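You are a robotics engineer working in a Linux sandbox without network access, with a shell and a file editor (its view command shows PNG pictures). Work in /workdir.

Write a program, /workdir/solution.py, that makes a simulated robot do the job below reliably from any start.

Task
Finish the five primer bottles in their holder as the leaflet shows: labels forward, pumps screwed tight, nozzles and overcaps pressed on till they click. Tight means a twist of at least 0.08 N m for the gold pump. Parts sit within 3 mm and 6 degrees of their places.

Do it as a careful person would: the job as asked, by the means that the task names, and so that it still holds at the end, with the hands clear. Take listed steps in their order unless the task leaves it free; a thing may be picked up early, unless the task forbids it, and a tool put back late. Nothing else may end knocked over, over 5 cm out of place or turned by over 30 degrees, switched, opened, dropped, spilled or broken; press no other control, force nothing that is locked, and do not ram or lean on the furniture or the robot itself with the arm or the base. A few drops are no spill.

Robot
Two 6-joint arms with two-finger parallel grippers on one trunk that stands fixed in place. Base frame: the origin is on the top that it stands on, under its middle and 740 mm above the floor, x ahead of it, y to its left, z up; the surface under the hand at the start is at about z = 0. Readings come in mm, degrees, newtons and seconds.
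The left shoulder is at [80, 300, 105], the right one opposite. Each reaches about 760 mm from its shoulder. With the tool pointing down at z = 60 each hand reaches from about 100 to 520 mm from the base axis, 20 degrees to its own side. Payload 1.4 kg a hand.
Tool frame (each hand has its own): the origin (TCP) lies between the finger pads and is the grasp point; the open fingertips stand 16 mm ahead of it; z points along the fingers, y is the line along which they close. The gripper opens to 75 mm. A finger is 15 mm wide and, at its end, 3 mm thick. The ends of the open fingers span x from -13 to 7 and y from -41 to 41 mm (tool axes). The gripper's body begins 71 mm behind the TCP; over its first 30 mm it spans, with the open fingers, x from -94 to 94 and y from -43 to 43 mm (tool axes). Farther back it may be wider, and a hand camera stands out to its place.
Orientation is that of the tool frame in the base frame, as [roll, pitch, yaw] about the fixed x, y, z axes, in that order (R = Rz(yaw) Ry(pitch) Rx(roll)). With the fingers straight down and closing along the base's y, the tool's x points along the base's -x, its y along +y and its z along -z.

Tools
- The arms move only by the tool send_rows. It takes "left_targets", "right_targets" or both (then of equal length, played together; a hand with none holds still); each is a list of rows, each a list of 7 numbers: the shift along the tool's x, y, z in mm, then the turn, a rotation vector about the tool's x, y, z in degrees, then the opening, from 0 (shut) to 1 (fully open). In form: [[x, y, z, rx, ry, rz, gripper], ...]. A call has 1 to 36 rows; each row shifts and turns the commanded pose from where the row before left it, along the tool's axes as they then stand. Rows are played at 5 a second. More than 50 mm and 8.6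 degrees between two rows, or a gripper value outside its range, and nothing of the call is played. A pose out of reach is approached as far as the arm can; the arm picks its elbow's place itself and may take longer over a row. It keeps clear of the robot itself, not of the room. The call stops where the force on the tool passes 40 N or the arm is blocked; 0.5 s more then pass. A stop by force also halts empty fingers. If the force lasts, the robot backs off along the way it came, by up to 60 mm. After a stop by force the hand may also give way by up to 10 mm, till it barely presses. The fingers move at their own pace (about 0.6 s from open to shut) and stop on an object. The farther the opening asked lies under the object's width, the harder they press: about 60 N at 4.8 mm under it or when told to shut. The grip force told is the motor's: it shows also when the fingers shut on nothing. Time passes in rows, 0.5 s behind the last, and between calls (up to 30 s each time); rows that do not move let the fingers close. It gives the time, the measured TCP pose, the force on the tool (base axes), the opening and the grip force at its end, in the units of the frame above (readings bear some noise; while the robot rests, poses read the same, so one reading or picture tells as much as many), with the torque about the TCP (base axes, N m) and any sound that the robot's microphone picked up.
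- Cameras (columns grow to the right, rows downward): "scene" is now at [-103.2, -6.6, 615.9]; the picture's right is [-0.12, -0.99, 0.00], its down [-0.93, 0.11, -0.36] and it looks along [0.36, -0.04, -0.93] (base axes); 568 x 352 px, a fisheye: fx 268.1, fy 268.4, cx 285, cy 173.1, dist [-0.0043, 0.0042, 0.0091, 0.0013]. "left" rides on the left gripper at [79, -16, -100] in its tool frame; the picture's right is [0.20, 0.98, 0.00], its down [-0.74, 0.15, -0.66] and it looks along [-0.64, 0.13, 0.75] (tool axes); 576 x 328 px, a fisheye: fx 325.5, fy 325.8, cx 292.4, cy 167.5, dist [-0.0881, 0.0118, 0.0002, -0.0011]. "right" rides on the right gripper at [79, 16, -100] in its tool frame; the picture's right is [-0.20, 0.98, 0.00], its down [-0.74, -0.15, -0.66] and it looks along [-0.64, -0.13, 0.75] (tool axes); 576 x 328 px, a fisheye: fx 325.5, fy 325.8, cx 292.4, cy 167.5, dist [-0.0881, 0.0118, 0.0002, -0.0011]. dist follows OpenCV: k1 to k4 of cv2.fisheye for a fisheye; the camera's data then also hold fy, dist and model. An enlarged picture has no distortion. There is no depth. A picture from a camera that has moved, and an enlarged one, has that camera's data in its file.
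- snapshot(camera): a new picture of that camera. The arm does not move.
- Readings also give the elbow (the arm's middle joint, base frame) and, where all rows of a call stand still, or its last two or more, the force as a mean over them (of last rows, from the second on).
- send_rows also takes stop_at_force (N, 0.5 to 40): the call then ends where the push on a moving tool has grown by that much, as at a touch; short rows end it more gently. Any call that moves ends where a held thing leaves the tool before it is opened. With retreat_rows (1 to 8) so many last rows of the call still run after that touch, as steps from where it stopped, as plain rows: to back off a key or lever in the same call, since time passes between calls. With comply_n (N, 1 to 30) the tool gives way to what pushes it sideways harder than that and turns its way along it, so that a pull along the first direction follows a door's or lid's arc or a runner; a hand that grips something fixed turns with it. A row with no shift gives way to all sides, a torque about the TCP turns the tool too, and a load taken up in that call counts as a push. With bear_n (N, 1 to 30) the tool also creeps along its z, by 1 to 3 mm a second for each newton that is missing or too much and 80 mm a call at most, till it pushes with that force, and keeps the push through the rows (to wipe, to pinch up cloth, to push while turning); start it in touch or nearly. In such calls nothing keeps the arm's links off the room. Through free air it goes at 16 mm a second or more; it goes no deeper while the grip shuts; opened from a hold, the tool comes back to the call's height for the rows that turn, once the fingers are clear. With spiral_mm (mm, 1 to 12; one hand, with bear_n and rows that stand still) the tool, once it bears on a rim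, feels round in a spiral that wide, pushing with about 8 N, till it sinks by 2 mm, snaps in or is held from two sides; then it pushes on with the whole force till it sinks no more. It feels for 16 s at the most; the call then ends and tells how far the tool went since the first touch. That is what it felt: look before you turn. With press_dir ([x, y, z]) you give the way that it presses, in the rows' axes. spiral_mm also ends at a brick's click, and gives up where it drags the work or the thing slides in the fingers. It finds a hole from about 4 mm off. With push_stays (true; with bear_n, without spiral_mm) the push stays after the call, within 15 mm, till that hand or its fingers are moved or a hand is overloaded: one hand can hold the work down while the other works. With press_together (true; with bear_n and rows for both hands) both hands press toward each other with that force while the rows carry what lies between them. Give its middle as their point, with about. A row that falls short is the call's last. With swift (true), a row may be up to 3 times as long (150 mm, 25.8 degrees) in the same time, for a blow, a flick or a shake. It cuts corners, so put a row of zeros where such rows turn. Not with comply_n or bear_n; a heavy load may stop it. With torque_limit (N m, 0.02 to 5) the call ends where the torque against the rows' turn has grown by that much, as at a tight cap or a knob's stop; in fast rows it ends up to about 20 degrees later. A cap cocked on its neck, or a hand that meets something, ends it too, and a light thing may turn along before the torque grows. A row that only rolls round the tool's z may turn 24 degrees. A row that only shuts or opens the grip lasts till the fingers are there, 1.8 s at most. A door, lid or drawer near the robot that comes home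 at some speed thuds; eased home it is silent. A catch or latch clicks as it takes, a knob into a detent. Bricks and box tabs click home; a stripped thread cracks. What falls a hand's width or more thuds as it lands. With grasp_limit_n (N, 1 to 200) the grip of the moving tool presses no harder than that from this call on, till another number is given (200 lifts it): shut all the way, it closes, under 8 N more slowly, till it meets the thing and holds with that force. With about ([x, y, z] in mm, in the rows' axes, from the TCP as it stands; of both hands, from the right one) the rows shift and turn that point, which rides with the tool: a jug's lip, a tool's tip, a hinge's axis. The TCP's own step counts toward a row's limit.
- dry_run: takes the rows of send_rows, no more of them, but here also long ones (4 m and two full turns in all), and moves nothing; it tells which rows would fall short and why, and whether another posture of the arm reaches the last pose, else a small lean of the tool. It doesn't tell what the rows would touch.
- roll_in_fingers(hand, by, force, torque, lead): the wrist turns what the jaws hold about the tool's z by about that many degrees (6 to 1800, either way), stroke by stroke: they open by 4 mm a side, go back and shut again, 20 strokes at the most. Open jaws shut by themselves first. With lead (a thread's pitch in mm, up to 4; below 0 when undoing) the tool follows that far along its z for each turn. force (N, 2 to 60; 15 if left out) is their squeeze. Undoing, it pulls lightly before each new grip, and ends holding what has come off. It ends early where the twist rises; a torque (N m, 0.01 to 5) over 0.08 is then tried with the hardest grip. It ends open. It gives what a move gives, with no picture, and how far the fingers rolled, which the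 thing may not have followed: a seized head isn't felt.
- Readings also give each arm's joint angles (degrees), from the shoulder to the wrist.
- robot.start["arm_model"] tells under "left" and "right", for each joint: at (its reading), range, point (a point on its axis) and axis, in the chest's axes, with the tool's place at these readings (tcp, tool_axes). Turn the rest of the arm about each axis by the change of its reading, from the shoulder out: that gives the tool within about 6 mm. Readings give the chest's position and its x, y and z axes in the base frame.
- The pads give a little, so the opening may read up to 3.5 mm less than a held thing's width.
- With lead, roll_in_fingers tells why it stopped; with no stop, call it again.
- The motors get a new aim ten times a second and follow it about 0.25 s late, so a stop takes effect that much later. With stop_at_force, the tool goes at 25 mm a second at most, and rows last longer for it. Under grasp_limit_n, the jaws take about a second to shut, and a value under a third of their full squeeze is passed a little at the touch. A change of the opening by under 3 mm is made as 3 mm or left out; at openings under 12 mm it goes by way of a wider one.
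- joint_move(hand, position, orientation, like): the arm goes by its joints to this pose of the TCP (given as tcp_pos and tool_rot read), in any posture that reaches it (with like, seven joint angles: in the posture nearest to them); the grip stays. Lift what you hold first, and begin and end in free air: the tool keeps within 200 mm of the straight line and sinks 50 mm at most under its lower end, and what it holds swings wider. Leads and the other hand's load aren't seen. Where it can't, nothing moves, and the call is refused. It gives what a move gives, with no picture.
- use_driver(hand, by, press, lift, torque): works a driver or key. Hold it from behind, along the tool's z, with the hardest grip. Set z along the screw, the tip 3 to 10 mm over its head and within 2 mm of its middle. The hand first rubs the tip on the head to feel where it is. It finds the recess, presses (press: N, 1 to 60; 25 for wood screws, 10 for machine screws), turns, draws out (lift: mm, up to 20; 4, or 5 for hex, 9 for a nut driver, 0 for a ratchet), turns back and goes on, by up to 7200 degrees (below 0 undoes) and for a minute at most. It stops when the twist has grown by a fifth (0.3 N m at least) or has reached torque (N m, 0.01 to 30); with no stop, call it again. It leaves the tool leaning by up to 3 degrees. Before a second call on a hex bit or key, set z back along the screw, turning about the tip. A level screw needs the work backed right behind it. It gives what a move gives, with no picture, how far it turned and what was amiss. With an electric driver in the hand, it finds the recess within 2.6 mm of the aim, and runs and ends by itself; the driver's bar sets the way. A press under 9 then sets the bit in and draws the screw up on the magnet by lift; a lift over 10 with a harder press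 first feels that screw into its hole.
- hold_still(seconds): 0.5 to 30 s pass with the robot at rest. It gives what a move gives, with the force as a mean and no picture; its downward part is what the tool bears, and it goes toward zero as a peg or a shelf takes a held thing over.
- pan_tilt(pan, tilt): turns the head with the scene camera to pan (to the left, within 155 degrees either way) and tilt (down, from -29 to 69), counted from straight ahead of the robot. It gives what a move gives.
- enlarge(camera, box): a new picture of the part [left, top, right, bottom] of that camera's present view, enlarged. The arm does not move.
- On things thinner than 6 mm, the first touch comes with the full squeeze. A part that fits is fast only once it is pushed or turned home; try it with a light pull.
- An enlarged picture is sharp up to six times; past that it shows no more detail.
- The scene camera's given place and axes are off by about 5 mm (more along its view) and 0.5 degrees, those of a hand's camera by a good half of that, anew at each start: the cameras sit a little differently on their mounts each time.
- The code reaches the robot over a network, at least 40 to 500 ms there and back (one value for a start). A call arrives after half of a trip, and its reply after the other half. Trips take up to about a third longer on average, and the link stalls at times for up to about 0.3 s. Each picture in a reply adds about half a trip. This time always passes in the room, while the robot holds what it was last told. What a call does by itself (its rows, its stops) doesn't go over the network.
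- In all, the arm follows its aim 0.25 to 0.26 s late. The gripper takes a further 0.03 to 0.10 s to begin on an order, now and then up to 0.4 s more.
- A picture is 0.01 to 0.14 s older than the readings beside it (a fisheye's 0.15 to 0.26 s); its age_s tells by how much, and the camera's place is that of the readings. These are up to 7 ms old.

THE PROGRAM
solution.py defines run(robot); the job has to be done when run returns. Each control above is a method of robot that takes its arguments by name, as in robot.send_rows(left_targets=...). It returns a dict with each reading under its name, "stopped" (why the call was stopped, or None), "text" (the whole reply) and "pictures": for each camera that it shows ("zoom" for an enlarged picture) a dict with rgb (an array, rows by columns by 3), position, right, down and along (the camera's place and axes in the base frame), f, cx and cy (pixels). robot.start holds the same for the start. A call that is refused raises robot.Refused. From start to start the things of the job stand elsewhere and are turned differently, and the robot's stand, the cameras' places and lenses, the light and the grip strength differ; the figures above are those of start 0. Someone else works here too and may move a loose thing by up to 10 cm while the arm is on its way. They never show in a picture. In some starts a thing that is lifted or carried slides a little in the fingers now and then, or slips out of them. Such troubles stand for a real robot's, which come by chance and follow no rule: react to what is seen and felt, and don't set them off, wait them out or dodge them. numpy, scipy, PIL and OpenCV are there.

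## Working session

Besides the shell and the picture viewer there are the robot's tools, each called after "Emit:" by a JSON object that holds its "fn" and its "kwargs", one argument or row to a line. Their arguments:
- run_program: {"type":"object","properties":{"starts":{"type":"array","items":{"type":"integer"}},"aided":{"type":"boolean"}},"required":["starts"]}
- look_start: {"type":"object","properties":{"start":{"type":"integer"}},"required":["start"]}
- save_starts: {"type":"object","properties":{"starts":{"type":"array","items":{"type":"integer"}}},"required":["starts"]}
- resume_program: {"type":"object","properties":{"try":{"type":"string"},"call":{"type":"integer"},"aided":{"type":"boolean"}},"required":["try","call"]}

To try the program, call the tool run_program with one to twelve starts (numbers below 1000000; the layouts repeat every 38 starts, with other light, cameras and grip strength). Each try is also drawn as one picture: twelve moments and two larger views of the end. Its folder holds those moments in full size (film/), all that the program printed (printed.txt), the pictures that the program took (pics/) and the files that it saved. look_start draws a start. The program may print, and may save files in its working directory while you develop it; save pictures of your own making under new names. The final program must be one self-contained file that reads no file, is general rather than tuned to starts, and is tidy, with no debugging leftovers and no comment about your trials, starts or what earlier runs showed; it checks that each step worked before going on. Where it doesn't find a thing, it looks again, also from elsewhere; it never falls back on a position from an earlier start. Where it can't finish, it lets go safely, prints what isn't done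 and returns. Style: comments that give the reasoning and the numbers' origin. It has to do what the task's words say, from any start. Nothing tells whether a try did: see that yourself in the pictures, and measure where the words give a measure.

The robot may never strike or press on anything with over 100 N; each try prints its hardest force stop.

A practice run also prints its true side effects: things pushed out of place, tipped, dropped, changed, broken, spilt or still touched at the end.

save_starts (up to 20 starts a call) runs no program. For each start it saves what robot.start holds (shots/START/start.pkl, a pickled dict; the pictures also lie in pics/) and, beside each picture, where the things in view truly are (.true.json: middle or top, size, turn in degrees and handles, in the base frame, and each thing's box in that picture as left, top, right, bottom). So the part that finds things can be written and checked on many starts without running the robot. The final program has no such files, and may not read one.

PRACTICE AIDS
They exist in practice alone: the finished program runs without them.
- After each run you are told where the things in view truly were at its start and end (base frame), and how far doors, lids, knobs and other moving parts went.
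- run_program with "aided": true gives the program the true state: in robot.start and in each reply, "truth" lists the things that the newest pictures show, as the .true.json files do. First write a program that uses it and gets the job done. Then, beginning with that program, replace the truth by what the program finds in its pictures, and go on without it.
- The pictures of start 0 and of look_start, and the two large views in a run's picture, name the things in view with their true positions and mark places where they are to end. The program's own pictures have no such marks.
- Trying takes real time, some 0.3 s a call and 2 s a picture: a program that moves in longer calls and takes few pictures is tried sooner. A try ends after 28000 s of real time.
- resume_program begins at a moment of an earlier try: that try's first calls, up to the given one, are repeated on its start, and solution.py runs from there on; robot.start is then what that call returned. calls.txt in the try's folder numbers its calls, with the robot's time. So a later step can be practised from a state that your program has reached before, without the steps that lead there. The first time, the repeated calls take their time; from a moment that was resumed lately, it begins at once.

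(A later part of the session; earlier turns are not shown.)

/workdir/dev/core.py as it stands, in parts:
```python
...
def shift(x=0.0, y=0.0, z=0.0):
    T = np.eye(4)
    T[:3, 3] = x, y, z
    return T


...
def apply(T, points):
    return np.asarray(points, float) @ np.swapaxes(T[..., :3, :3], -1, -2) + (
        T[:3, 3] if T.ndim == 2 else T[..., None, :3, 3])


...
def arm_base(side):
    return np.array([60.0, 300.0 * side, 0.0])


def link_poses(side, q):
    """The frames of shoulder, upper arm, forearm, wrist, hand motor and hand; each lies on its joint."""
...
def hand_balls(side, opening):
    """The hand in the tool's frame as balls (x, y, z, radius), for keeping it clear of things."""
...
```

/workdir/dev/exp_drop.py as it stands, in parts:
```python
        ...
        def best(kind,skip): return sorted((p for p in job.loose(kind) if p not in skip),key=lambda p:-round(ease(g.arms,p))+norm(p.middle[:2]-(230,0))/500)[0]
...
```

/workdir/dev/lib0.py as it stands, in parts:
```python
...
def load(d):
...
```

```bash
cd /workdir/dev; cat > t74.py <<'E'
from exp_self2 import *
import sys
B,F=pickle.load(open('selfq2.pkl','rb')); Qo,nbo=pickle.load(open('selfq.pkl','rb'))
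Q=np.vstack([[q for s,q,o in B],Qo[:nbo],[q for s,q,o in F],Qo[nbo:]]); nb=len(B)+nbo
fr=list(link_poses(1,Q)); tool=fr[-1]@shift(*TCP); ofr=link_poses(-1,PARKED)
hb=hand_balls(1,75.); hand=apply(tool,hb[:,:3]); links=np.concatenate([apply(fr[k],b[:,:3]) for k,b in LINK_BALLS.items() if k>1],1); lr=np.concatenate([b[:,3] for k,b in LINK_BALLS.items() if k>1])
grp=np.array([0 if b[2]>-60 else 1 if b[2]==-81 else 2 if b[0]==-44 else 3 for b in hb]+[4]*6+[5]*2+[6]*2)
allp=np.concatenate([hand,links],1); allr=np.r_[hb[:,3],lr]; nh=len(hb)
M=np.diag([1,-1,1,1.])
own={-1:hand-arm_base(1),0:apply(inv(fr[0]),hand),1:apply(inv(fr[1]),hand)}
oth={-2:allp,-1:(allp-arm_base(-1))*(1,-1,1),**{k:apply(inv(ofr[k]),allp)*(1,-1,1) for k in range(3)}}
CAP=dict(base=(-1,(2,-73,44),(2,73,44),40),sh=(0,(20,-30,100),(25,25,110),35),up=(1,(0,0,0),(0,30,270),45),fore=(2,(-60,0,50),(-60,0,245),45),pole=(-2,(25,0,18),(-175,0,588),25),pbase=(-2,(0,0,80),(20,0,20),35))
N=list(CAP); x0=np.r_[np.array([[*c[1],*c[2],c[3]] for c in CAP.values()],float).ravel(),np.zeros(7)]
def cd(p,c):
    a,u=c[:3],c[3:6]-c[:3]; w=p-a; t=np.clip(w@u/(u@u),0,1); return norm(w-t[...,None]*u,axis=-1)-c[6]
SRC=[(i,own[CAP[n][0]]) for i,n in enumerate(N) if CAP[n][0] in own]+[(i,oth[CAP[n][0]]) for i,n in enumerate(N)]
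def model(x):
    X=x[:-7].reshape(-1,7); r=allr+x[-7:][grp]; G=[];P=[];I=[]
    for i,p in SRC:
        d=cd(p,X[i])-r[:p.shape[1]]; k=d.argmin(1); G.append(d[np.arange(len(k)),k]); P.append(p[np.arange(len(k)),k]); I.append(k)
    G=np.array(G); a=G.argmin(0); j=np.arange(len(a)); return G[a,j],a,np.array(P)[a,j],np.array(I)[a,j]
W=np.r_[[.04]*(len(x0)-7),[float(sys.argv[2])]*7]; C={}
def mod(x):
    k=x.tobytes()
    if k not in C: C.clear(); C[k]=model(x)
    return C[k]
def res(x): g=mod(x)[0]; return np.r_[g[:nb],np.minimum(g[nb:],0),(x-x0)*W]
def jac(x):
    g,a,P,I=mod(x); X=x[:-7].reshape(-1,7); J=np.zeros((len(g),len(x))); cap=np.array([s[0] for s in SRC])[a]
    for i in range(len(N)):
        m=cap==i
        for j in range(7): c=X[i].copy(); c[j]+=.1; J[m,7*i+j]=(cd(P[m],c)-cd(P[m],X[i]))/.1
    J[np.arange(len(g)),len(x)-7+grp[I]]=-1
    J[nb:][g[nb:]>0]=0
    return np.vstack([J,np.diag(W)])
rng=np.random.default_rng(int(sys.argv[1])); best=None; t0=time.time()
while time.time()-t0<240:
    s=(x0 if best is None else best.x).copy()
    if best is not None: i=rng.integers(len(N)); s[7*i:7*i+7]+=rng.normal(0,(15,)*6+(5,))
    r=least_squares(res,s,jac,loss='soft_l1',f_scale=2,max_nfev=15,x_scale=10)
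    if best is None or r.cost<best.cost: best=r; print('%.0f'%r.cost,end=' ')
print(); x=best.x
for n,c in zip(N,x[:-7].reshape(-1,7)): print(n,c)
print('extra',x[-7:]); g,a,P,I=model(x); print('boundary',np.percentile(g[:nb],[0,1,5,25,50,75,95,99,100]),'free',np.percentile(g[nb:],[0,1,5]))
S=collections.defaultdict(list)
for i in range(nb): S[N[SRC[a[i]][0]],a[i]<3,grp[I[i]]].append(g[i])
for k,v in sorted(S.items()):
    if len(v)>8: print(k[0],'own' if k[1] else '',k[2],len(v),np.percentile(v,[0,10,50,90,100]))
E
(OMP_NUM_THREADS=1 timeout 560 python t74.py 0 0.1 > o1.txt 2>&1 & OMP_NUM_THREADS=1 timeout 560 python t74.py 1 30 > o2.txt 2>&1; wait); cat o1.txt o2.txt
```

```text
4719 4453 4453 4413 4401 4282 4281 4281 4267 4261 4260 4260 4259 4259 4259 4259 4259 4258 4258 4258 
base [  2.7 -73.9  43.4   1.1  71.7  44.2  31.3]
sh [ 15.1  -1.8 101.2  -8.4   8.3 125.8  45.1]
up [-16.3  16.7   6.7  16.3   3.6 266.9  41.2]
fore [-57.3  -2.9  50.1 -59.   -1.1 245.   50.5]
pole [  22.8    6.1   17.2 -175.5  -12.   587.4   14.9]
pbase [-2.7  1.1 76.7 19.9 -5.6 25.8 28.7]
extra [  9.  -11.7  -0.   -0.3   1.5  -1.   -0.5]
boundary [-24.1 -11.3  -4.4  -1.2   0.1   1.6   4.3   9.1  59.1] free [-19.8  -5.7  -1.3]
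base  0 51 [-21.9 -14.8  -2.2   3.8   4.6]
base  3 20 [-3.5 -1.   1.7  5.2  6. ]
base own 0 814 [-24.1  -2.2   0.2   2.5  11. ]
base own 3 10 [-19.  -17.4  -1.6   0.7   1.1]
pbase  0 67 [-8.7 -4.1  1.1  5.3 13.3]
pbase  3 10 [-8.4 -4.4 -0.5  0.3  0.4]
pbase  5 11 [-8.6 -2.2  0.4  2.8  3.9]
pbase  6 14 [-3.7 -3.1 -0.8  2.2  3.5]
pole  0 37 [-2.9 -2.   0.5  3.5  9.7]
pole  3 13 [-3.5 -2.3 -0.8  0.6  2.6]
pole  5 13 [-3.7 -3.2  0.1  7.6  9. ]
pole  6 24 [-3.4 -2.3 -0.3  3.   6.4]
sh  0 167 [-6.1 -3.  -0.5  3.7 56.4]
sh  3 9 [-2.2  0.4 27.  52.3 59.1]
sh  6 25 [-2.  -1.4  0.6  4.6  7.9]
sh own 0 156 [-7.8 -2.6 -0.1  2.7  6.6]
sh own 3 19 [-2.3 -1.6  0.9  3.4  5.2]
up  0 21 [-5.  -2.  -0.3  2.4  3.8]
up  6 16 [-7.  -4.6  0.3  4.9  7. ]
5495 5259 5166 5166 5160 5153 5095 5081 5076 5045 5042 4607 4554 4529 4529 4432 4422 4422 4421 4421 4420 4420 4420 4420 
base [  2.5 -73.9  43.1   1.2  71.7  44.1  31.4]
sh [ -5.1   5.2 124.4  17.   -2.  101.9  42.9]
up [-13.   15.3  27.6  16.6   3.5 266.9  40.5]
fore [-60.7  26.8  57.7 125.6 -29.1 249.    2.8]
pole [  21.6    8.    17.  -175.4  -15.3  587.2   15.3]
pbase [-3.9  2.2 76.3 16.1 -5.2 29.5 29.3]
extra [ 9.  -0.1  0.  -0.   0.  -0.  -0. ]
boundary [-24.  -14.8  -5.1  -1.2   0.2   1.5   3.8   5.9  11.4] free [-20.   -6.1  -1.5]
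base  0 48 [-21.6 -14.9  -2.4   3.6   4.7]
base  3 20 [-3.7 -1.2  1.5  4.9  5.7]
base own 0 816 [-24.   -2.2   0.2   2.5   6. ]
base own 3 10 [-19.2 -17.4  -1.8   0.4   1. ]
fore  6 11 [-1.6 -1.4 -0.1  1.4  2.1]
pbase  0 52 [-6.3 -3.2  1.4  5.1  8.2]
pbase  1 21 [-11.3  -6.7  -0.6   4.8   6.5]
pbase  3 10 [-8.  -3.6 -0.3  0.9  1.1]
pbase  5 10 [-8.5 -3.1 -0.3  2.6  3.5]
pbase  6 14 [-3.3 -2.4 -0.7  2.5  4.1]
pole  0 30 [-3.  -1.9  0.6  2.8  3.3]
pole  1 10 [-10.2  -3.    3.5   5.4   8.5]
pole  3 13 [-3.7 -2.8 -0.8  1.   2.8]
pole  5 11 [-4.1 -3.9 -1.3  2.4  2.7]
pole  6 20 [-3.3 -2.6 -0.3  1.7  2.9]
sh  0 152 [-5.2 -2.6 -0.3  2.7 10.9]
sh  1 16 [-14.9 -12.6  -2.1   5.6   7.8]
sh  6 24 [-1.9 -1.6  0.6  4.1  8.5]
sh own 0 136 [-4.6 -2.2  0.3  2.8  4.7]
sh own 1 24 [-11.9  -8.5  -1.3   3.6   5.6]
sh own 3 18 [-2.1 -0.5  1.4  3.5  5.3]
up  0 23 [-4.8 -1.8 -0.   2.4  4. ]
up  6 15 [-7.1 -5.1 -0.2  3.6  5.8]
```

```bash
cd /workdir/dev; wc -l src/*; cat src/p0_head.py src/p3_kinematics.py
```

```text
    20 src/p0_head.py
   218 src/p1_geometry.py
   315 src/p2_vision.py
   131 src/p3_kinematics.py
   197 src/p4_robot.py
   254 src/p5_motion.py
   194 src/p6_calibration.py
   344 src/p7_survey.py
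   200 src/p8_grasps.py
   419 src/p9_handling.py
   343 src/pa_job.py
  2635 total
"""Finish five primer bottles in their holder: bottles, pumps, nozzles, overcaps.

Lengths are in mm, angles in degrees, forces in N. Poses are 4 x 4 matrices in the base frame.
"""
import collections
import contextlib
import functools
import itertools

import cv2
import numpy as np
from scipy.optimize import least_squares
from scipy.spatial import ConvexHull
from scipy.spatial.transform import Rotation



def trace(*what):  # DEV
    if HOOK: HOOK[0](*what)  # DEV
HOOK = []  # DEV


# ======================================================================================
# The arms: kinematics and bodies
# ======================================================================================

# Link lengths and ranges are those of robot.start["arm_model"], less its fixed third entry.
# side is +1 for the left arm and -1 for its mirror image. All functions take stacks, too.
LIMITS = np.array([[-148, 173], [-88, 118], [2, 175], [-88, 88], [2, 178], [-118, 118]], float)
UPPER_ARM, FOREARM, WRIST, TCP = 264.0, (-60.0, 0.0, 245.0), 74.0, (44.0, 0.0, 166.3)
FULL_OPENING = 75.0


def arm_base(side):
    return np.array([60.0, 300.0 * side, 0.0])


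def link_poses(side, q):
    """The frames of shoulder, upper arm, forearm, wrist, hand motor and hand; each lies on its joint."""
    q = np.moveaxis(np.asarray(q, float), -1, 0)
    shoulder = shift(*arm_base(side)) @ turn("z", -side * q[0])
    upper = shoulder @ shift(20, 0, 105) @ turn("y", q[1])
    fore = upper @ shift(z=UPPER_ARM) @ turn("y", q[2])
    wrist = fore @ shift(*FOREARM) @ turn("y", q[3])
    motor = wrist @ shift(z=WRIST) @ turn("x", -side * (q[4] - 90))
    return shoulder, upper, fore, wrist, motor, motor @ turn("z", -side * q[5])


def forward(side, q):
    return link_poses(side, q)[-1] @ shift(*TCP)


def inverse(side, T):
    """The joint angles (elbow up) for a pose of the tool; not a number where it is too far."""
    R = T[..., :3, :3]
    x, y, z = np.moveaxis(T[..., :3, 3] - R @ TCP - arm_base(side), -1, 0)
    swing = np.degrees(np.arctan2(y, x))
    M = turn("z", -swing)[..., :3, :3] @ R
    pitch = (np.arctan2(M[..., 0, 2], M[..., 2, 2]) + np.pi / 4) % (2 * np.pi) - np.pi / 4
    out, high = np.hypot(x, y) - 20 - WRIST * np.sin(pitch), z - 105 - WRIST * np.cos(pitch)
    fore = norm(FOREARM)
    cosine = (out ** 2 + high ** 2 - UPPER_ARM ** 2 - fore ** 2) / (2 * UPPER_ARM * fore)
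    bend = np.arccos(np.where(abs(cosine) <= 1, cosine, np.nan))
    lift = np.arctan2(out, high) - np.arctan2(fore * np.sin(bend), UPPER_ARM + fore * np.cos(bend))
    elbow = bend + np.arctan2(-FOREARM[0], FOREARM[2])
    sideways = np.pi / 2 + side * np.arcsin(np.clip(M[..., 1, 2], -1, 1))
    roll = -side * np.arctan2(M[..., 1, 0], M[..., 1, 1])
    return np.degrees(np.stack([-side * np.radians(swing), lift, elbow, pitch - lift - elbow, sideways, roll], -1))


def joint_room(q):
    """How many degrees the tightest joint has left; the elbow counts as straight at 25."""
    room = np.minimum(q - LIMITS[:, 0] - (0, 0, 23, 0, 10, 0), LIMITS[:, 1] - (0, 0, 0, 0, 10, 0) - q).min(-1)
    return np.nan_to_num(room, nan=-90.0)


def hand_pose(point, yaw, lean):
    """Fingers down at point, then tipped by lean toward the heading yaw; the camera is behind them."""
    T = turn("z", yaw) @ turn("y", 180 - np.asarray(lean, float))
    T[..., :3, 3] = point
    return T


def gravity_torques(side, q):
    """The links' weight on each joint, in N m; rough masses do, as the flex is fitted anyway."""
    frames = link_poses(side, q)
    masses = ((1, (0, 0, 132), 1.4), (2, (-30, 0, 122), 1.0), (3, (0, 0, 37), 0.45),
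              (4, (0, 0, 0), 0.35), (5, (9, 0, 71), 0.7))
    axes = ((2, -side), (1, 1), (1, 1), (1, 1), (0, -side), (2, -side))
    torques = np.zeros(6)
    for link, centre, mass in masses:
        for joint, (axis, sign) in enumerate(axes[:link + 1]):
            x, y, _ = apply(frames[link], centre) - frames[joint][:3, 3]
            torques[joint] += sign * 9.81e-3 * mass * (frames[joint][:2, axis] @ (-y, x))
    return torques


# A finger as measured with the hands' cameras: z, its back edge's x, and how far its inner
# and its outer face lie from the opening's edge.
FINGER = np.array([(16, -6.6, 0, 2.2), (15.2, -7.6, 0, 3.0), (-10.8, -28.4, 0.73, 7.55),
                   (-38, -53.6, 2.6, 18.4), (-60, -95, 3, 27)])
FINGER_FRONT = 6.55


def finger_pieces(opening, spare=0.0):
    """Both fingers in the tool's frame, tips first, with so much to spare all round."""
    pieces = []
    for rows, sign in itertools.product((FINGER[:3], FINGER[2:4], FINGER[3:]), (1, -1)):
        corners = [(x, sign * (opening / 2 + y), z + spare) for z, back, inner, outer in rows for x, y in (
            (FINGER_FRONT + spare, inner - spare), (FINGER_FRONT + spare, outer + spare),
            (back - spare, inner - spare), (back - spare, inner + 1 + spare))]
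        pieces.append(Piece(corners, "robot" if spare else "dark", traced=len(pieces) < 4))
    return pieces


def hand_pieces(opening):
    """The hand in the tool's frame, for telling what it hides."""
    half = max(48, opening / 2 + 32)
    return finger_pieces(opening, 0.5) + [box((-97, 8), (-half, half), (-102, -61), "robot"),
                                          box((-78, -10), (-34, 34), (-200, -100), "robot")]


CAMERA_PIECES = {side: [box((-10, 90), (-25, 25), (-132, -104), "robot"),
                        box((68, 108), (-18 * side - 20, -18 * side + 20), (-131, -91), "robot")]
                 for side in (1, -1)}
LINK_PIECES = ([lathe([(52, 0), (52, 150)], "robot", x=10)],
               [box((-48, 48), (-42, 42), (-30, 310), "robot")],
               [Piece([(x + dx, y, z) for x, z in ((-20, -30), (-60, 60), (-60, 280))
                       for dx in (-42, 42) for y in (-45, 45)], "robot")],
               [box((-42, 42), (-45, 45), (-35, 110), "robot"), box((-94, -42), (-33, 33), (36, 108), "robot")])


@functools.lru_cache(maxsize=64)
def hand_balls(side, opening):
    """The hand in the tool's frame as balls (x, y, z, radius), for keeping it clear of things."""
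    balls = []
    for z in (14.5, 11, 6, 0, -6, -13, -21, -30, -40, -52):
        back, thick = (np.interp(-z, -FINGER[:, 0], FINGER[:, k]) for k in (1, 3))
        for x in np.linspace(back + thick / 2, FINGER_FRONT - thick / 2, 5):
            balls += [(x, sign * (opening + thick) / 2, z, thick / 2) for sign in (1, -1)]
    balls += [(-84, sign * (opening / 2 + 12), -57, 11) for sign in (1, -1)]  # the heels, as felt on the bench
    half = max(48, opening / 2 + 32) - 16
    balls += [(x, y, -81, 21) for x in np.linspace(-80, -8, 5) for y in np.linspace(-half, half, 6)]
    balls += [(-44, 0, z, 34) for z in (-110, -135, -160)]
    balls += [(x, -side * x / 5, -118, 14) for x in (0, 20, 40, 60)] + [(88, -18 * side, -111, 22)]
    return np.array(balls)


LINK_BALLS = {1: np.array([(0, 0, z, 45) for z in np.linspace(110, 264, 5)]),
              2: np.array([(-60, 0, z, 42) for z in np.linspace(50, 245, 6)]),
              3: np.array([(0, 0, 37, 42), (0, 0, 74, 45), (-45, 0, 68, 40), (-72, 0, 68, 40)])}
```

```bash
cd /workdir/dev; cat src/p5_motion.py
```

```text
# ======================================================================================
# Keeping clear, and getting about
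# ======================================================================================

PARKED = np.array([-10, -45, 95, 45, 90, 0.0])  # drawn back and up, out of the head camera's view
OVER_PARTS = 110.0                              # well over a loose bottle (76), wherever it may have been put
FAR = 45.0                                      # gaps wider than this are all the same


def gaps(centres, radii, things):
    """For each set of balls, its least distance from things (FAR at most)."""
    least = np.full(centres.shape[:-1], FAR)
    radii = np.broadcast_to(radii, least.shape)
    low, high = centres.reshape(-1, 3).min(0), centres.reshape(-1, 3).max(0)
    for thing in things:
        reach = thing.radius + FAR
        if norm(thing.middle - np.clip(thing.middle, low, high)) < reach + radii.max():
            near = ((centres - thing.middle) ** 2).sum(-1) < (reach + radii) ** 2
            if near.any():
                least[near] = np.minimum(least[near], thing.distance(centres[near]) - radii[near])
    return least.min(-1)


def carried_points(arm):
    return apply(arm.hold, arm.held.skin) if arm.held else np.zeros((0, 3))


def clearances(arm, q, opening, carried=(), without=(), other_q=None):
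    """How far the arm and the points that it carries stay from things, robot and bench at each of the joint angles q."""
    frames, balls = arm.frames(q), hand_balls(arm.side, opening)
    tool = frames[-1] @ shift(*TCP)
    hand = apply(tool, balls[:, :3])
    links = [apply(frames[k], each[:, :3]) for k, each in LINK_BALLS.items()]
    centres = np.concatenate([hand, *links, apply(tool, np.reshape(carried, (-1, 3)))], -2)
    radii = np.concatenate([balls[:, 3], *(each[:, 3] for each in LINK_BALLS.values()), np.zeros(len(carried))])
    things = arm.rig.besides(arm.held, *without)
    robot = [part for other in arm.rig.arms if other is not arm for part in other.body(q=other_q)]
    robot += [thing for thing in things if thing.kind == "pole"]
    to_robot = [gaps(centres, radii, robot)]
    to_robot += [(LINK_PIECES[k][0].distance(apply(inv(frames[k]), hand)) - balls[:, 3]).min(-1) for k in (0, 1)]
    # The robot's pieces are generous, and near them the controller has the last word: it may
    # refuse from 30 mm on, and may allow 15 mm of seeming overlap.
    to_robot = np.interp(np.min(to_robot, axis=0), (-40, -16, -4, 30, FAR), (-24, 0, 2, 11, FAR))
    # The bench's height is known far better than any thing's place, so the fingertips need less of a gap.
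    to_bench = ((hand[..., 2] - balls[:, 3]) * np.where(balls[:, 2] > -15, 5.0, 1.3)).min(-1)
    return np.array([gaps(centres, radii, [thing for thing in things if thing not in robot]), to_robot, to_bench])


def clearance(arm, q, opening, carried=(), without=()):
    """The least of these, once the other arm has drawn back."""
    return clearances(arm, q, opening, carried, without, PARKED).min(0)


def lowest(arm, q, carried=()):
    """The height of the lowest point of the hand and of what it carries."""
    balls = np.vstack([hand_balls(arm.side, arm.opening), *(np.r_[point, 0] for point in carried)])
    return (apply(arm.forward(q), balls[:, :3])[..., 2] - balls[:, 3]).min(-1)


def reachable(arm, T):
    """Joint angles for T, with the hand tipped outward as far as its wrist needs for that."""
    out = heading(T[:3, 3] - arm_base(arm.side))
    tips = turn("z", out) @ turn("y", -np.arange(0, 90, 1.0)) @ turn("z", -out)
    q = arm.inverse(shift(*T[:3, 3]) @ tips @ shift(*-T[:3, 3]) @ T)
    possible = arm.room(q + (0, 0, 0, 3, 0, 0)) > 1  # the controller keeps the wrist some degrees from its end
    if not possible.any():
        raise Trouble(f"the {arm.name} arm does not reach there")
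    return q[possible.argmax()]


def way_out(arm, q, direction, margin):
    """Postures from q in that direction, till the hand is clear of everything or would draw nearer to something."""
    path, carried = [q], carried_points(arm)
    with contextlib.suppress(Trouble):
        for distance in range(15, 166, 15):
            path.append(reachable(arm, shift(*distance * direction) @ arm.forward(q)))
    path = np.array(path)
    gap = np.minimum(clearances(arm, path, arm.opening, carried)[:2], [[margin], [6]])
    enough = (gap[0] == margin) & (lowest(arm, path, carried) > OVER_PARTS)
    enough[:-1] |= (gap[:, 1:] < np.maximum.accumulate(gap, 1)[:, :-1] - 2.5).any(0)
    enough[-1] = True
    return list(path[:enough.argmax() + 1])


def is_clear(arm, corners, margin):
    """Whether the way through these joint angles keeps that margin from things, and stays over all loose parts."""
    if len(corners) > 2 and arm.room(np.array(corners[1:-1])).min() < 3:
        return False
    path = np.vstack([np.linspace(a, b, int(abs(b - a).max() / 2.5) + 2) for a, b in zip(corners, corners[1:])])
    run = np.r_[0, np.cumsum(norm(np.diff(arm.forward(path)[:, :3, 3], axis=0), axis=1))]

    def keeps(gap, wanted, slope):
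        # Next to its ends the way may be as tight as these are, and has to open up from there.
        ends = np.minimum(gap[0] + slope * run, gap[-1] + slope * (run[-1] - run))
        return (gap >= np.minimum(wanted, ends - 2.5)).all()

    if not keeps(lowest(arm, path, carried_points(arm)), OVER_PARTS - 10, 0.5):
        return False
    to_things, to_robot, _ = clearances(arm, path, arm.opening, carried_points(arm))
    return keeps(to_things, margin, margin / 160) and keeps(to_robot, 8, 0.03)


def routes(arm, goal, least):
    """Clear ways in joint space, as lists of corners: out, across (over raised postures if need be) and in.

    Those come first that go straight up and down, and of these the ones with most room.
    """
    def tucked(q, share):
        return q + share * (np.r_[q[0], -15, 75, 70, 90, q[5]] - q)

    def directions(q):
        """Up, back along the fingers, and up and away from the arm's foot."""
        T = arm.forward(q)
        return UP, -T[:3, 2], unit(UP + 0.7 * unit((T[:3, 3] - arm_base(arm.side)) * (1, 1, 0)))

    def crossings(a, b):
        yield []
        for share in (0.15, 0.35, 0.65, 1.0):
            yield [tucked((a + b) / 2, share)]
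            yield [tucked(a, share), tucked(b, share)]
        for _ in range(12):
            yield [tucked(q, dice.uniform(0.1, 1)) + dice.normal(0, (15, 10, 10, 10, 15, 15)) for q in (a, b)]

    dice = np.random.default_rng(0)
    for k, margin in itertools.product(range(3), (margin for margin in (36, 22, 12) if margin >= least)):
        out, back = (way_out(arm, q, directions(q)[k], margin) for q in (arm.q, goal))
        for across in crossings(out[-1], back[-1]):
            if is_clear(arm, [out[-1], *across, back[-1]], margin):
                yield [*out[1:], *across, *back[::-1]]
                break


def follow(arm, corners):
    """Go through these true joint angles and come to rest. At speed the arm strays by over 15 mm, so it slows near things."""
    def pace(aims):
        gap = clearances(arm, aims + arm.bias(aims[0]), arm.opening, carried_points(arm))[0]
        return np.interp(gap, (15, FAR), (0.3, 1))

    aims = arm.aims_along([q - arm.bias(q) for q in corners], pace)
    if arm.rig.play({arm: aims + aims[-1:]})["stopped"]:
        raise Trouble(f"the {arm.name} arm was stopped on its way")
    arm.lead = inverse(arm.side, arm.aim) - arm.read_q


def objections(arm, corners):
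    """Whether the controller has something against going through these joint angles, and whether against the last."""
    aims = arm.aims_along([q - arm.bias(q) for q in corners])
    aims = [arm.aim] + aims[::-(len(aims) // 36 + 1)][::-1]
    rows = [[*map(float, twist_of(inv(a) @ b)), arm.opening / FULL_OPENING] for a, b in zip(aims, aims[1:])]
    text = arm.rig.call("dry_run", **{arm.name + "_targets": rows})["text"]
    return "fall short" in text, "no clear posture" in text


def find_aim(arm):
    """Rows count from the commanded pose, which is not told; a joint move of no length fixes it."""
    if not arm.aim_known:
        angles = Rotation.from_matrix(arm.read[:3, :3]).as_euler("xyz", degrees=True)
        arm.aim = arm.read
        with contextlib.suppress(Trouble):
            reply = arm.rig.call("joint_move", hand=arm.name, position=arm.read[:3, 3].tolist(),
                                 orientation=angles.tolist())
            arm.aim_known = not reply["stopped"]


def travel(arm, goal, onward=(), least=12):
    """Go to these joint angles through free air, provided that the tool can go on through the poses onward."""
    find_aim(arm)
    for way in routes(arm, goal, least):
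        refused, hopeless = objections(arm, way + [arm.inverse(T) for T in onward])
        if not refused:
            return follow(arm, way)
        if hopeless:
            break
    raise NoWay(f"there is no clear way for the {arm.name} arm")


def aims_for(arm, poses):
    """Aims for these poses of the tool, with the lead over the readings that the joints last needed.

    So those that have no need to move stay where friction holds them.
    """
    path = arm.inverse(np.array(poses))
    if arm.room(path).min() < -1:
        raise Trouble(f"the {arm.name} arm cannot go straight there")
    aims = [forward(arm.side, q - arm.bias(q) + arm.lead) for q in path]
    return line(arm.aim, aims[0], 30.0) + aims[1:]


def line(start, end, stride):
    """Poses from start to end, no more than stride mm and 5 degrees apart."""
    twist = motion_between(start, end, start[:3, 3])
    count = int(max(norm(twist[:3]) / stride, norm(twist[3:]) / 5)) + 1
    return [moved(start, twist * k / count, start[:3, 3]) for k in range(1, count + 1)]


def go_through(arm, poses):
    aims = aims_for(arm, poses)
    if arm.rig.play({arm: aims + aims[-1:]})["stopped"]:
        raise Trouble(f"the {arm.name} hand was stopped")


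def steer(arm, T, tolerance, point=(0, 0, 8), stride=14.0):
    """Bring the tool straight to T, till that point of it is within tolerance; height counts half.

    The joints trail their aim by some millimetres, so this is corrected after each stride.
    Friction makes a correction land about 0.5 mm off at random, so the last may take a few.
    """
    find_aim(arm)
    lag = (arm.aim - arm.read)[:3, 3]
    for goal in line(arm.pose, T, stride) + [None] * 5:
        arm.lead = inverse(arm.side, arm.aim) - arm.read_q
        miss = motion_between(arm.pose, T, apply(arm.pose, point))
        if norm(miss[:3] * (1, 1, 0.5)) < tolerance and norm(miss[3:]) < 0.8:
            break
        if goal is None:  # a full correction tends to overshoot
            goal = moved(arm.pose, 0.85 * miss, apply(arm.pose, point))
        go_through(arm, line(arm.pose, goal, 8.0))
        trace("lag", norm((arm.aim - arm.read)[:3, 3] - lag))
        if norm((arm.aim - arm.read)[:3, 3] - lag) > 13:  # the arm gives about 1 mm to a newton
            raise Blocked(f"the {arm.name} hand has met something")
    arm.lead = inverse(arm.side, arm.aim) - arm.read_q


def relax(arm):
    """Take back whatever the arm presses with."""
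    find_aim(arm)
    aims = arm.aims_along([arm.read_q + arm.lead])
    arm.rig.play({arm: aims + aims[-1:]})


def rise(arm, height):
    """Go straight up; the hand tips outward if its wrist needs that."""
    find_aim(arm)
    heights = np.linspace(0, height, int(height / 10) + 2)[1:]
    go_through(arm, [arm.forward(reachable(arm, raised(arm.pose, each))) for each in heights])


def set_opening(arm, opening, **options):
    arm.opening = opening
    return arm.rig.play({arm: [arm.aim] * 2}, **options)


def park(arm):
    if not arm.parked:
        travel(arm, PARKED)


def take_turn(arm):
    """Only one arm works at a time; the other draws back."""
    for other in arm.rig.arms:
        if other is not arm:
            park(other)
```

```bash
cd /workdir/dev; cat src/p8_grasps.py
```

```text
# ======================================================================================
# Choosing how to take a part and where to put it
# ======================================================================================

class Grip:
    """One way of holding a kind of part."""

    def __init__(self, width, height, depth, squeeze, aside=0.0, play=11.0):
        self.width = width      # across the place where it is held
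        self.height = height    # of that place over the part's lower end
        self.depth = depth      # of that place along the tool's z; the fingertips end at 16
        self.aside = aside      # of that place along the tool's x; the pads end at 6.5
        self.squeeze = squeeze  # the pads' friction is about 0.7, so they pass on 1.4 times this
        self.opening = width + play


# A part is fitted with its first grip. The others are for moving one that is hemmed in: a pump by
# its body, tube or stem, and a nozzle by its rim (also to turn it over) or with the pads' edge.
GRIPS = {colour: [Grip(34.0, 47.0, 5.0, 30.0)] for colour in COLOURS}
GRIPS["pump"] = [Grip(25.0, 61.0, 8.5, 30.0), Grip(9.2, 43.0, 11.0, 20.0), Grip(3.6, 24.0, 12.0, 20.0, play=8.5),
                 Grip(3.6, 5.0, 12.0, 20.0, play=8.5), Grip(5.0, 82.5, 12.0, 20.0, aside=3.0, play=7.5)]
GRIPS["nozzle"] = [Grip(15.9, 8.0, 10.0, 42.0), Grip(15.9, 4.5, 11.5, 25.0), Grip(15.9, 9.0, 11.5, 25.0, aside=3.0)]
GRIPS["overcap"] = [Grip(25.4, 19.0, 8.0, 20.0)]
# How far each part goes straight down from where it first meets what takes it.
STROKES = {**dict.fromkeys(COLOURS, HOLDER_TOP - POCKET_FLOOR), "pump": 59.6, "nozzle": 6.3, "overcap": 24.2}
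HOVER = 52.0  # so far back along the fingers, their tips are clear of any part and the camera has it in view

# With that arm and grip, take part so that it has the pose hold in the tool's frame, and bring it to
# goal: its seat at pocket or, if that is None, another place on the bench.
Move = collections.namedtuple("Move", "score arm part grip hold goal pocket")


def stands(part):
    return abs(part.axis[2]) > 0.8


def drawn_back(T, distance):
    return T @ shift(z=-distance)


def hand_gaps(arm, poses, opening, thing):
    balls = hand_balls(arm.side, opening)
    return gaps(apply(poses, balls[:, :3]), balls[:, 3], [thing])


def rate(arm, stations, opening, without=(), carried=()):
    """How good each way of the tool is; stations holds a stack of poses for each stage of these ways.

    The score is about the least room on the way, in mm or in degrees of a joint, and 12 at the
    most. Below 0 the way won't do.
    """
    q = arm.inverse(np.array(stations))
    room = arm.room(q).min(0)
    gap = np.where(room > 2, FAR, -99.0)
    for stage in q:
        alive = gap > -3
        if alive.any():
            gap[alive] = np.minimum(gap[alive], clearance(arm, stage[alive], opening, carried, without))
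    return np.minimum(np.minimum(gap - 1.5, room + 2), 9.0) + np.minimum(gap, 15) / 8 + np.minimum(room, 20) / 18 - 0.2


def rate_grasps(arm, part, grip, poses, without=()):
    """The hand comes along its fingers, and lifts straight up."""
    stations = [poses, drawn_back(poses, 20), drawn_back(poses, HOVER), raised(poses, 30)]
    return rate(arm, stations, grip.opening, [part, *without])


def grasps(arm, part, grip, without=()):
    """The arm's possible grasps of the part, as lists of (score, hold) in which the part leans alike in the fingers."""
    if part.kind in COLOURS:
        spins = np.arange(0, 360, 90)
    else:
        spins = heading(part.pose[2, :3]) + np.arange(0, 360, 12)
    turns, leans = (each.ravel() for each in np.meshgrid(np.arange(len(spins)), np.arange(-180, 180, 7.5)))
    poses = part.pose @ hand_pose((0, 0, grip.height), spins[turns], leans) @ shift(-grip.aside, 0, -grip.depth)
    slant = np.degrees(np.arccos(np.clip(-poses[:, 2, 2], -1, 1)))
    bank = np.degrees(np.arcsin(np.clip(abs(poses[:, 2, 1]), 0, 1)))
    # Where the fingertips would come too near to what the part rests on, slide them up between the pads.
    tips = [(x, y * (grip.opening / 2 + 2.5), 16) for x in (FINGER_FRONT, FINGER[1, 1]) for y in (1, -1)]
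    ground = part.corners()[:, 2].min()
    lack = np.maximum((2.2 if ground < 4 else ground + 3.2) - apply(poses, tips)[..., 2].min(-1), 0)
    upward = UP - poses[:, :3, 1] * poses[:, 2:3, 1]
    poses[:, :3, 3] += upward * (lack / np.maximum(upward[:, 2], 0.1))[:, None]
    chosen = np.flatnonzero((slant < 54) & (bank < 40) & (lack < 3.6) & (arm.room(arm.inverse(poses)) > 2))
    if not len(chosen):
        return []
    poses = poses[chosen]
    fits = hand_gaps(arm, poses, grip.width, part) > -1.2
    for distance in (0, 12, 24, 38):
        fits &= hand_gaps(arm, drawn_back(poses, distance), grip.opening, part) > 2.5
    chosen, poses, groups = chosen[fits], poses[fits], collections.defaultdict(list)
    for k, pose, score in zip(chosen, poses, rate_grasps(arm, part, grip, poses, without)):
        if score > 0:
            awkward = 0.015 * slant[k] + 0.03 * bank[k] + 0.8 * (grip is not GRIPS[part.kind][0])
            groups[leans[k], turns[k] % 2 * (part.kind in COLOURS)].append(
                (score * (1 - awkward / 12), inv(pose) @ part.pose))
    return [sorted(group, key=lambda each: -each[0]) for group in groups.values()]


def ease(arms, part, without=()):
    """The score of the part's best grasp."""
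    return max((group[0][0] for arm in arms for grip in GRIPS[part.kind]
                for group in grasps(arm, part, grip, without)), default=0.0)


def jointly(*scores):
    """A move is as good as its worst stage; the others only tell equals apart."""
    return 0.9 * min(scores) + 0.1 * np.mean(scores)


def seatings(arm, part, hold, seat, base, without=(), least_gap=0.5):
    """The poses that are as good as seat for the part, and the score of bringing it there, held so."""
    goals = seat @ turn("z", np.arange(0, 360, 180 if part.kind in COLOURS else 10))
    poses, stroke, grip = goals @ inv(hold), STROKES[part.kind], GRIPS[part.kind][0]
    stations = [raised(poses, height) for height in (0, stroke / 2 + 5, stroke + 14)]
    scores = rate(arm, stations, grip.opening, [part, *without] + [base] * (base.kind == "stack"))
    if part.kind != "pump":  # from right above the part hides its seat, and from the side that is out of the picture
        scores *= np.interp(angle_between((inv(hold) @ arm.mount)[:3, 3], UP), (7, 22, 78, 95), (0.7, 1, 1, 0.35))
    return goals, np.where(hand_gaps(arm, poses, grip.width, base) > least_gap, scores, -99)


def direct_moves(arms, part, seat, base, pocket, known, without=()):
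    """All moves that bring the part to its seat in one go; known keeps what has been worked out already."""
    moves, grip = [], GRIPS[part.kind][0]
    for arm in arms:
        if (arm, part) not in known:
            known[arm, part] = grasps(arm, part, grip, without)
        for group in known[arm, part]:
            hold = group[0][1]
            key = (arm, pocket, *np.round(hold[:3, 2], 2), round(abs(hold[1, 0])) * (part.kind in COLOURS))
            if key not in known:
                known[key] = seatings(arm, part, hold, seat, base, without)[1].max()
            moves += [Move(jointly(score, known[key]), arm, part, grip, hold, seat, pocket)
                      for score, hold in group if known[key] > 0]
    return moves


def free_spots(rig):
    """A few roomy places on the bench that both arms reach."""
    cells = np.array([(x, y, 12.0) for x in range(150, 451, 15) for y in range(-300, 301, 15)])
    room = np.min([thing.distance(cells) * (0.6 if thing.kind == "holder" else 1) for thing in rig.things], axis=0)
    worth, spots = np.minimum(room, 65) - 0.07 * norm(cells[:, :2] - (230, 0), axis=1), []
    while len(spots) < 7:
        spots.append(cells[worth.argmax()])
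        worth[norm(cells - spots[-1], axis=1) < 55] = -np.inf
    return np.array(spots)


def rests(arm, part, grip, hold, spots):
    """Poses in which the arm can put the part, held so, down at one of these spots: (score, pose)."""
    upright = np.degrees(np.arctan2(-hold[0, 2], -hold[2, 2]))  # the hand's lean at which it stands
    points, yaws, found = apply(hold, part.skin), np.tile(np.arange(0, 360, 20), len(spots)), []
    tipping = np.degrees(np.arctan2(part.pieces[0].half[0], part.local_middle[2]))
    for tilt in (90, -90) if part.kind == "pump" else (0, 90, -90):
        wanted = (upright + tilt + 180) % 360 - 180
        # Near the bench the hand cannot lean far; a part that is let go past its tipping point topples the rest.
        spare = min((90 - tipping if tilt else tipping) - 12, 30)
        for lean in {np.clip(wanted, -most, most) for most in (35, 54) if abs(wanted) < most + spare}:
            poses = hand_pose(np.zeros(3), yaws, np.full(len(yaws), lean))
            poses[:, :2, 3] = np.repeat(spots, 18, axis=0)[:, :2] - apply(poses @ hold, [part.local_middle])[:, 0, :2]
            poses[:, 2, 3] = -apply(poses[0], points)[:, 2].min()
            scores = rate(arm, [poses, raised(poses, 35)], grip.opening, [part], points)
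            scores *= (1 - 0.012 * abs(wanted - lean)) * (0.5 if tilt and part.kind != "pump" else 1)
            found += [(scores[k], poses[k] @ hold) for k in np.flatnonzero(scores > 0)]
    return found


def relay_moves(arms, part):
    """The best moves that put the part down at a free spot, from where it may be easier to take."""
    moves, spots = [], free_spots(arms[0].rig)
    for arm in arms:
        options = [(group, grip) for grip in GRIPS[part.kind] for group in grasps(arm, part, grip)]
        for group, grip in sorted(options, key=lambda option: -option[0][0][0])[:14 if part.kind == "pump" else 30]:
            for placing, pose in rests(arm, part, grip, group[0][1], spots):
                tool = pose @ inv(group[0][1])
                moves += [Move(jointly(score, placing), arm, part, grip, hold, tool @ hold, None)
                          for score, hold in group[:5]]
    return moves


def righting(arms, part, lying, known):
    """The score of the best move that would stand the part up if it lay so; known keeps what has been worked out."""
    best, grip = 0.0, GRIPS[part.kind][0]
    for arm in arms:
        for score, hold in (group[0] for group in grasps(arm, lying, grip, [part])):
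            key = (arm, "up", *np.round(hold[:3, 2], 2))
            if key not in known:
                placings = rests(arm, part, grip, hold, free_spots(arm.rig))
                known[key] = max((placing for placing, pose in placings if pose[2, 2] > 0.8), default=0.0)
            best = max(best, min(score, known[key]))
    return best


def come_to_rest(part, pose):
    """The part as it will stand or lie once it is let go in that pose."""
    axis = pose[:3, 2] * ((0, 0, 1) if abs(pose[2, 2]) > 0.7 else (1, 1, 0))
    resting = part.at(aligned(pose, axis, apply(pose, part.local_middle)))
    return resting.at(raised(resting.pose, -resting.corners()[:, 2].min()))
```

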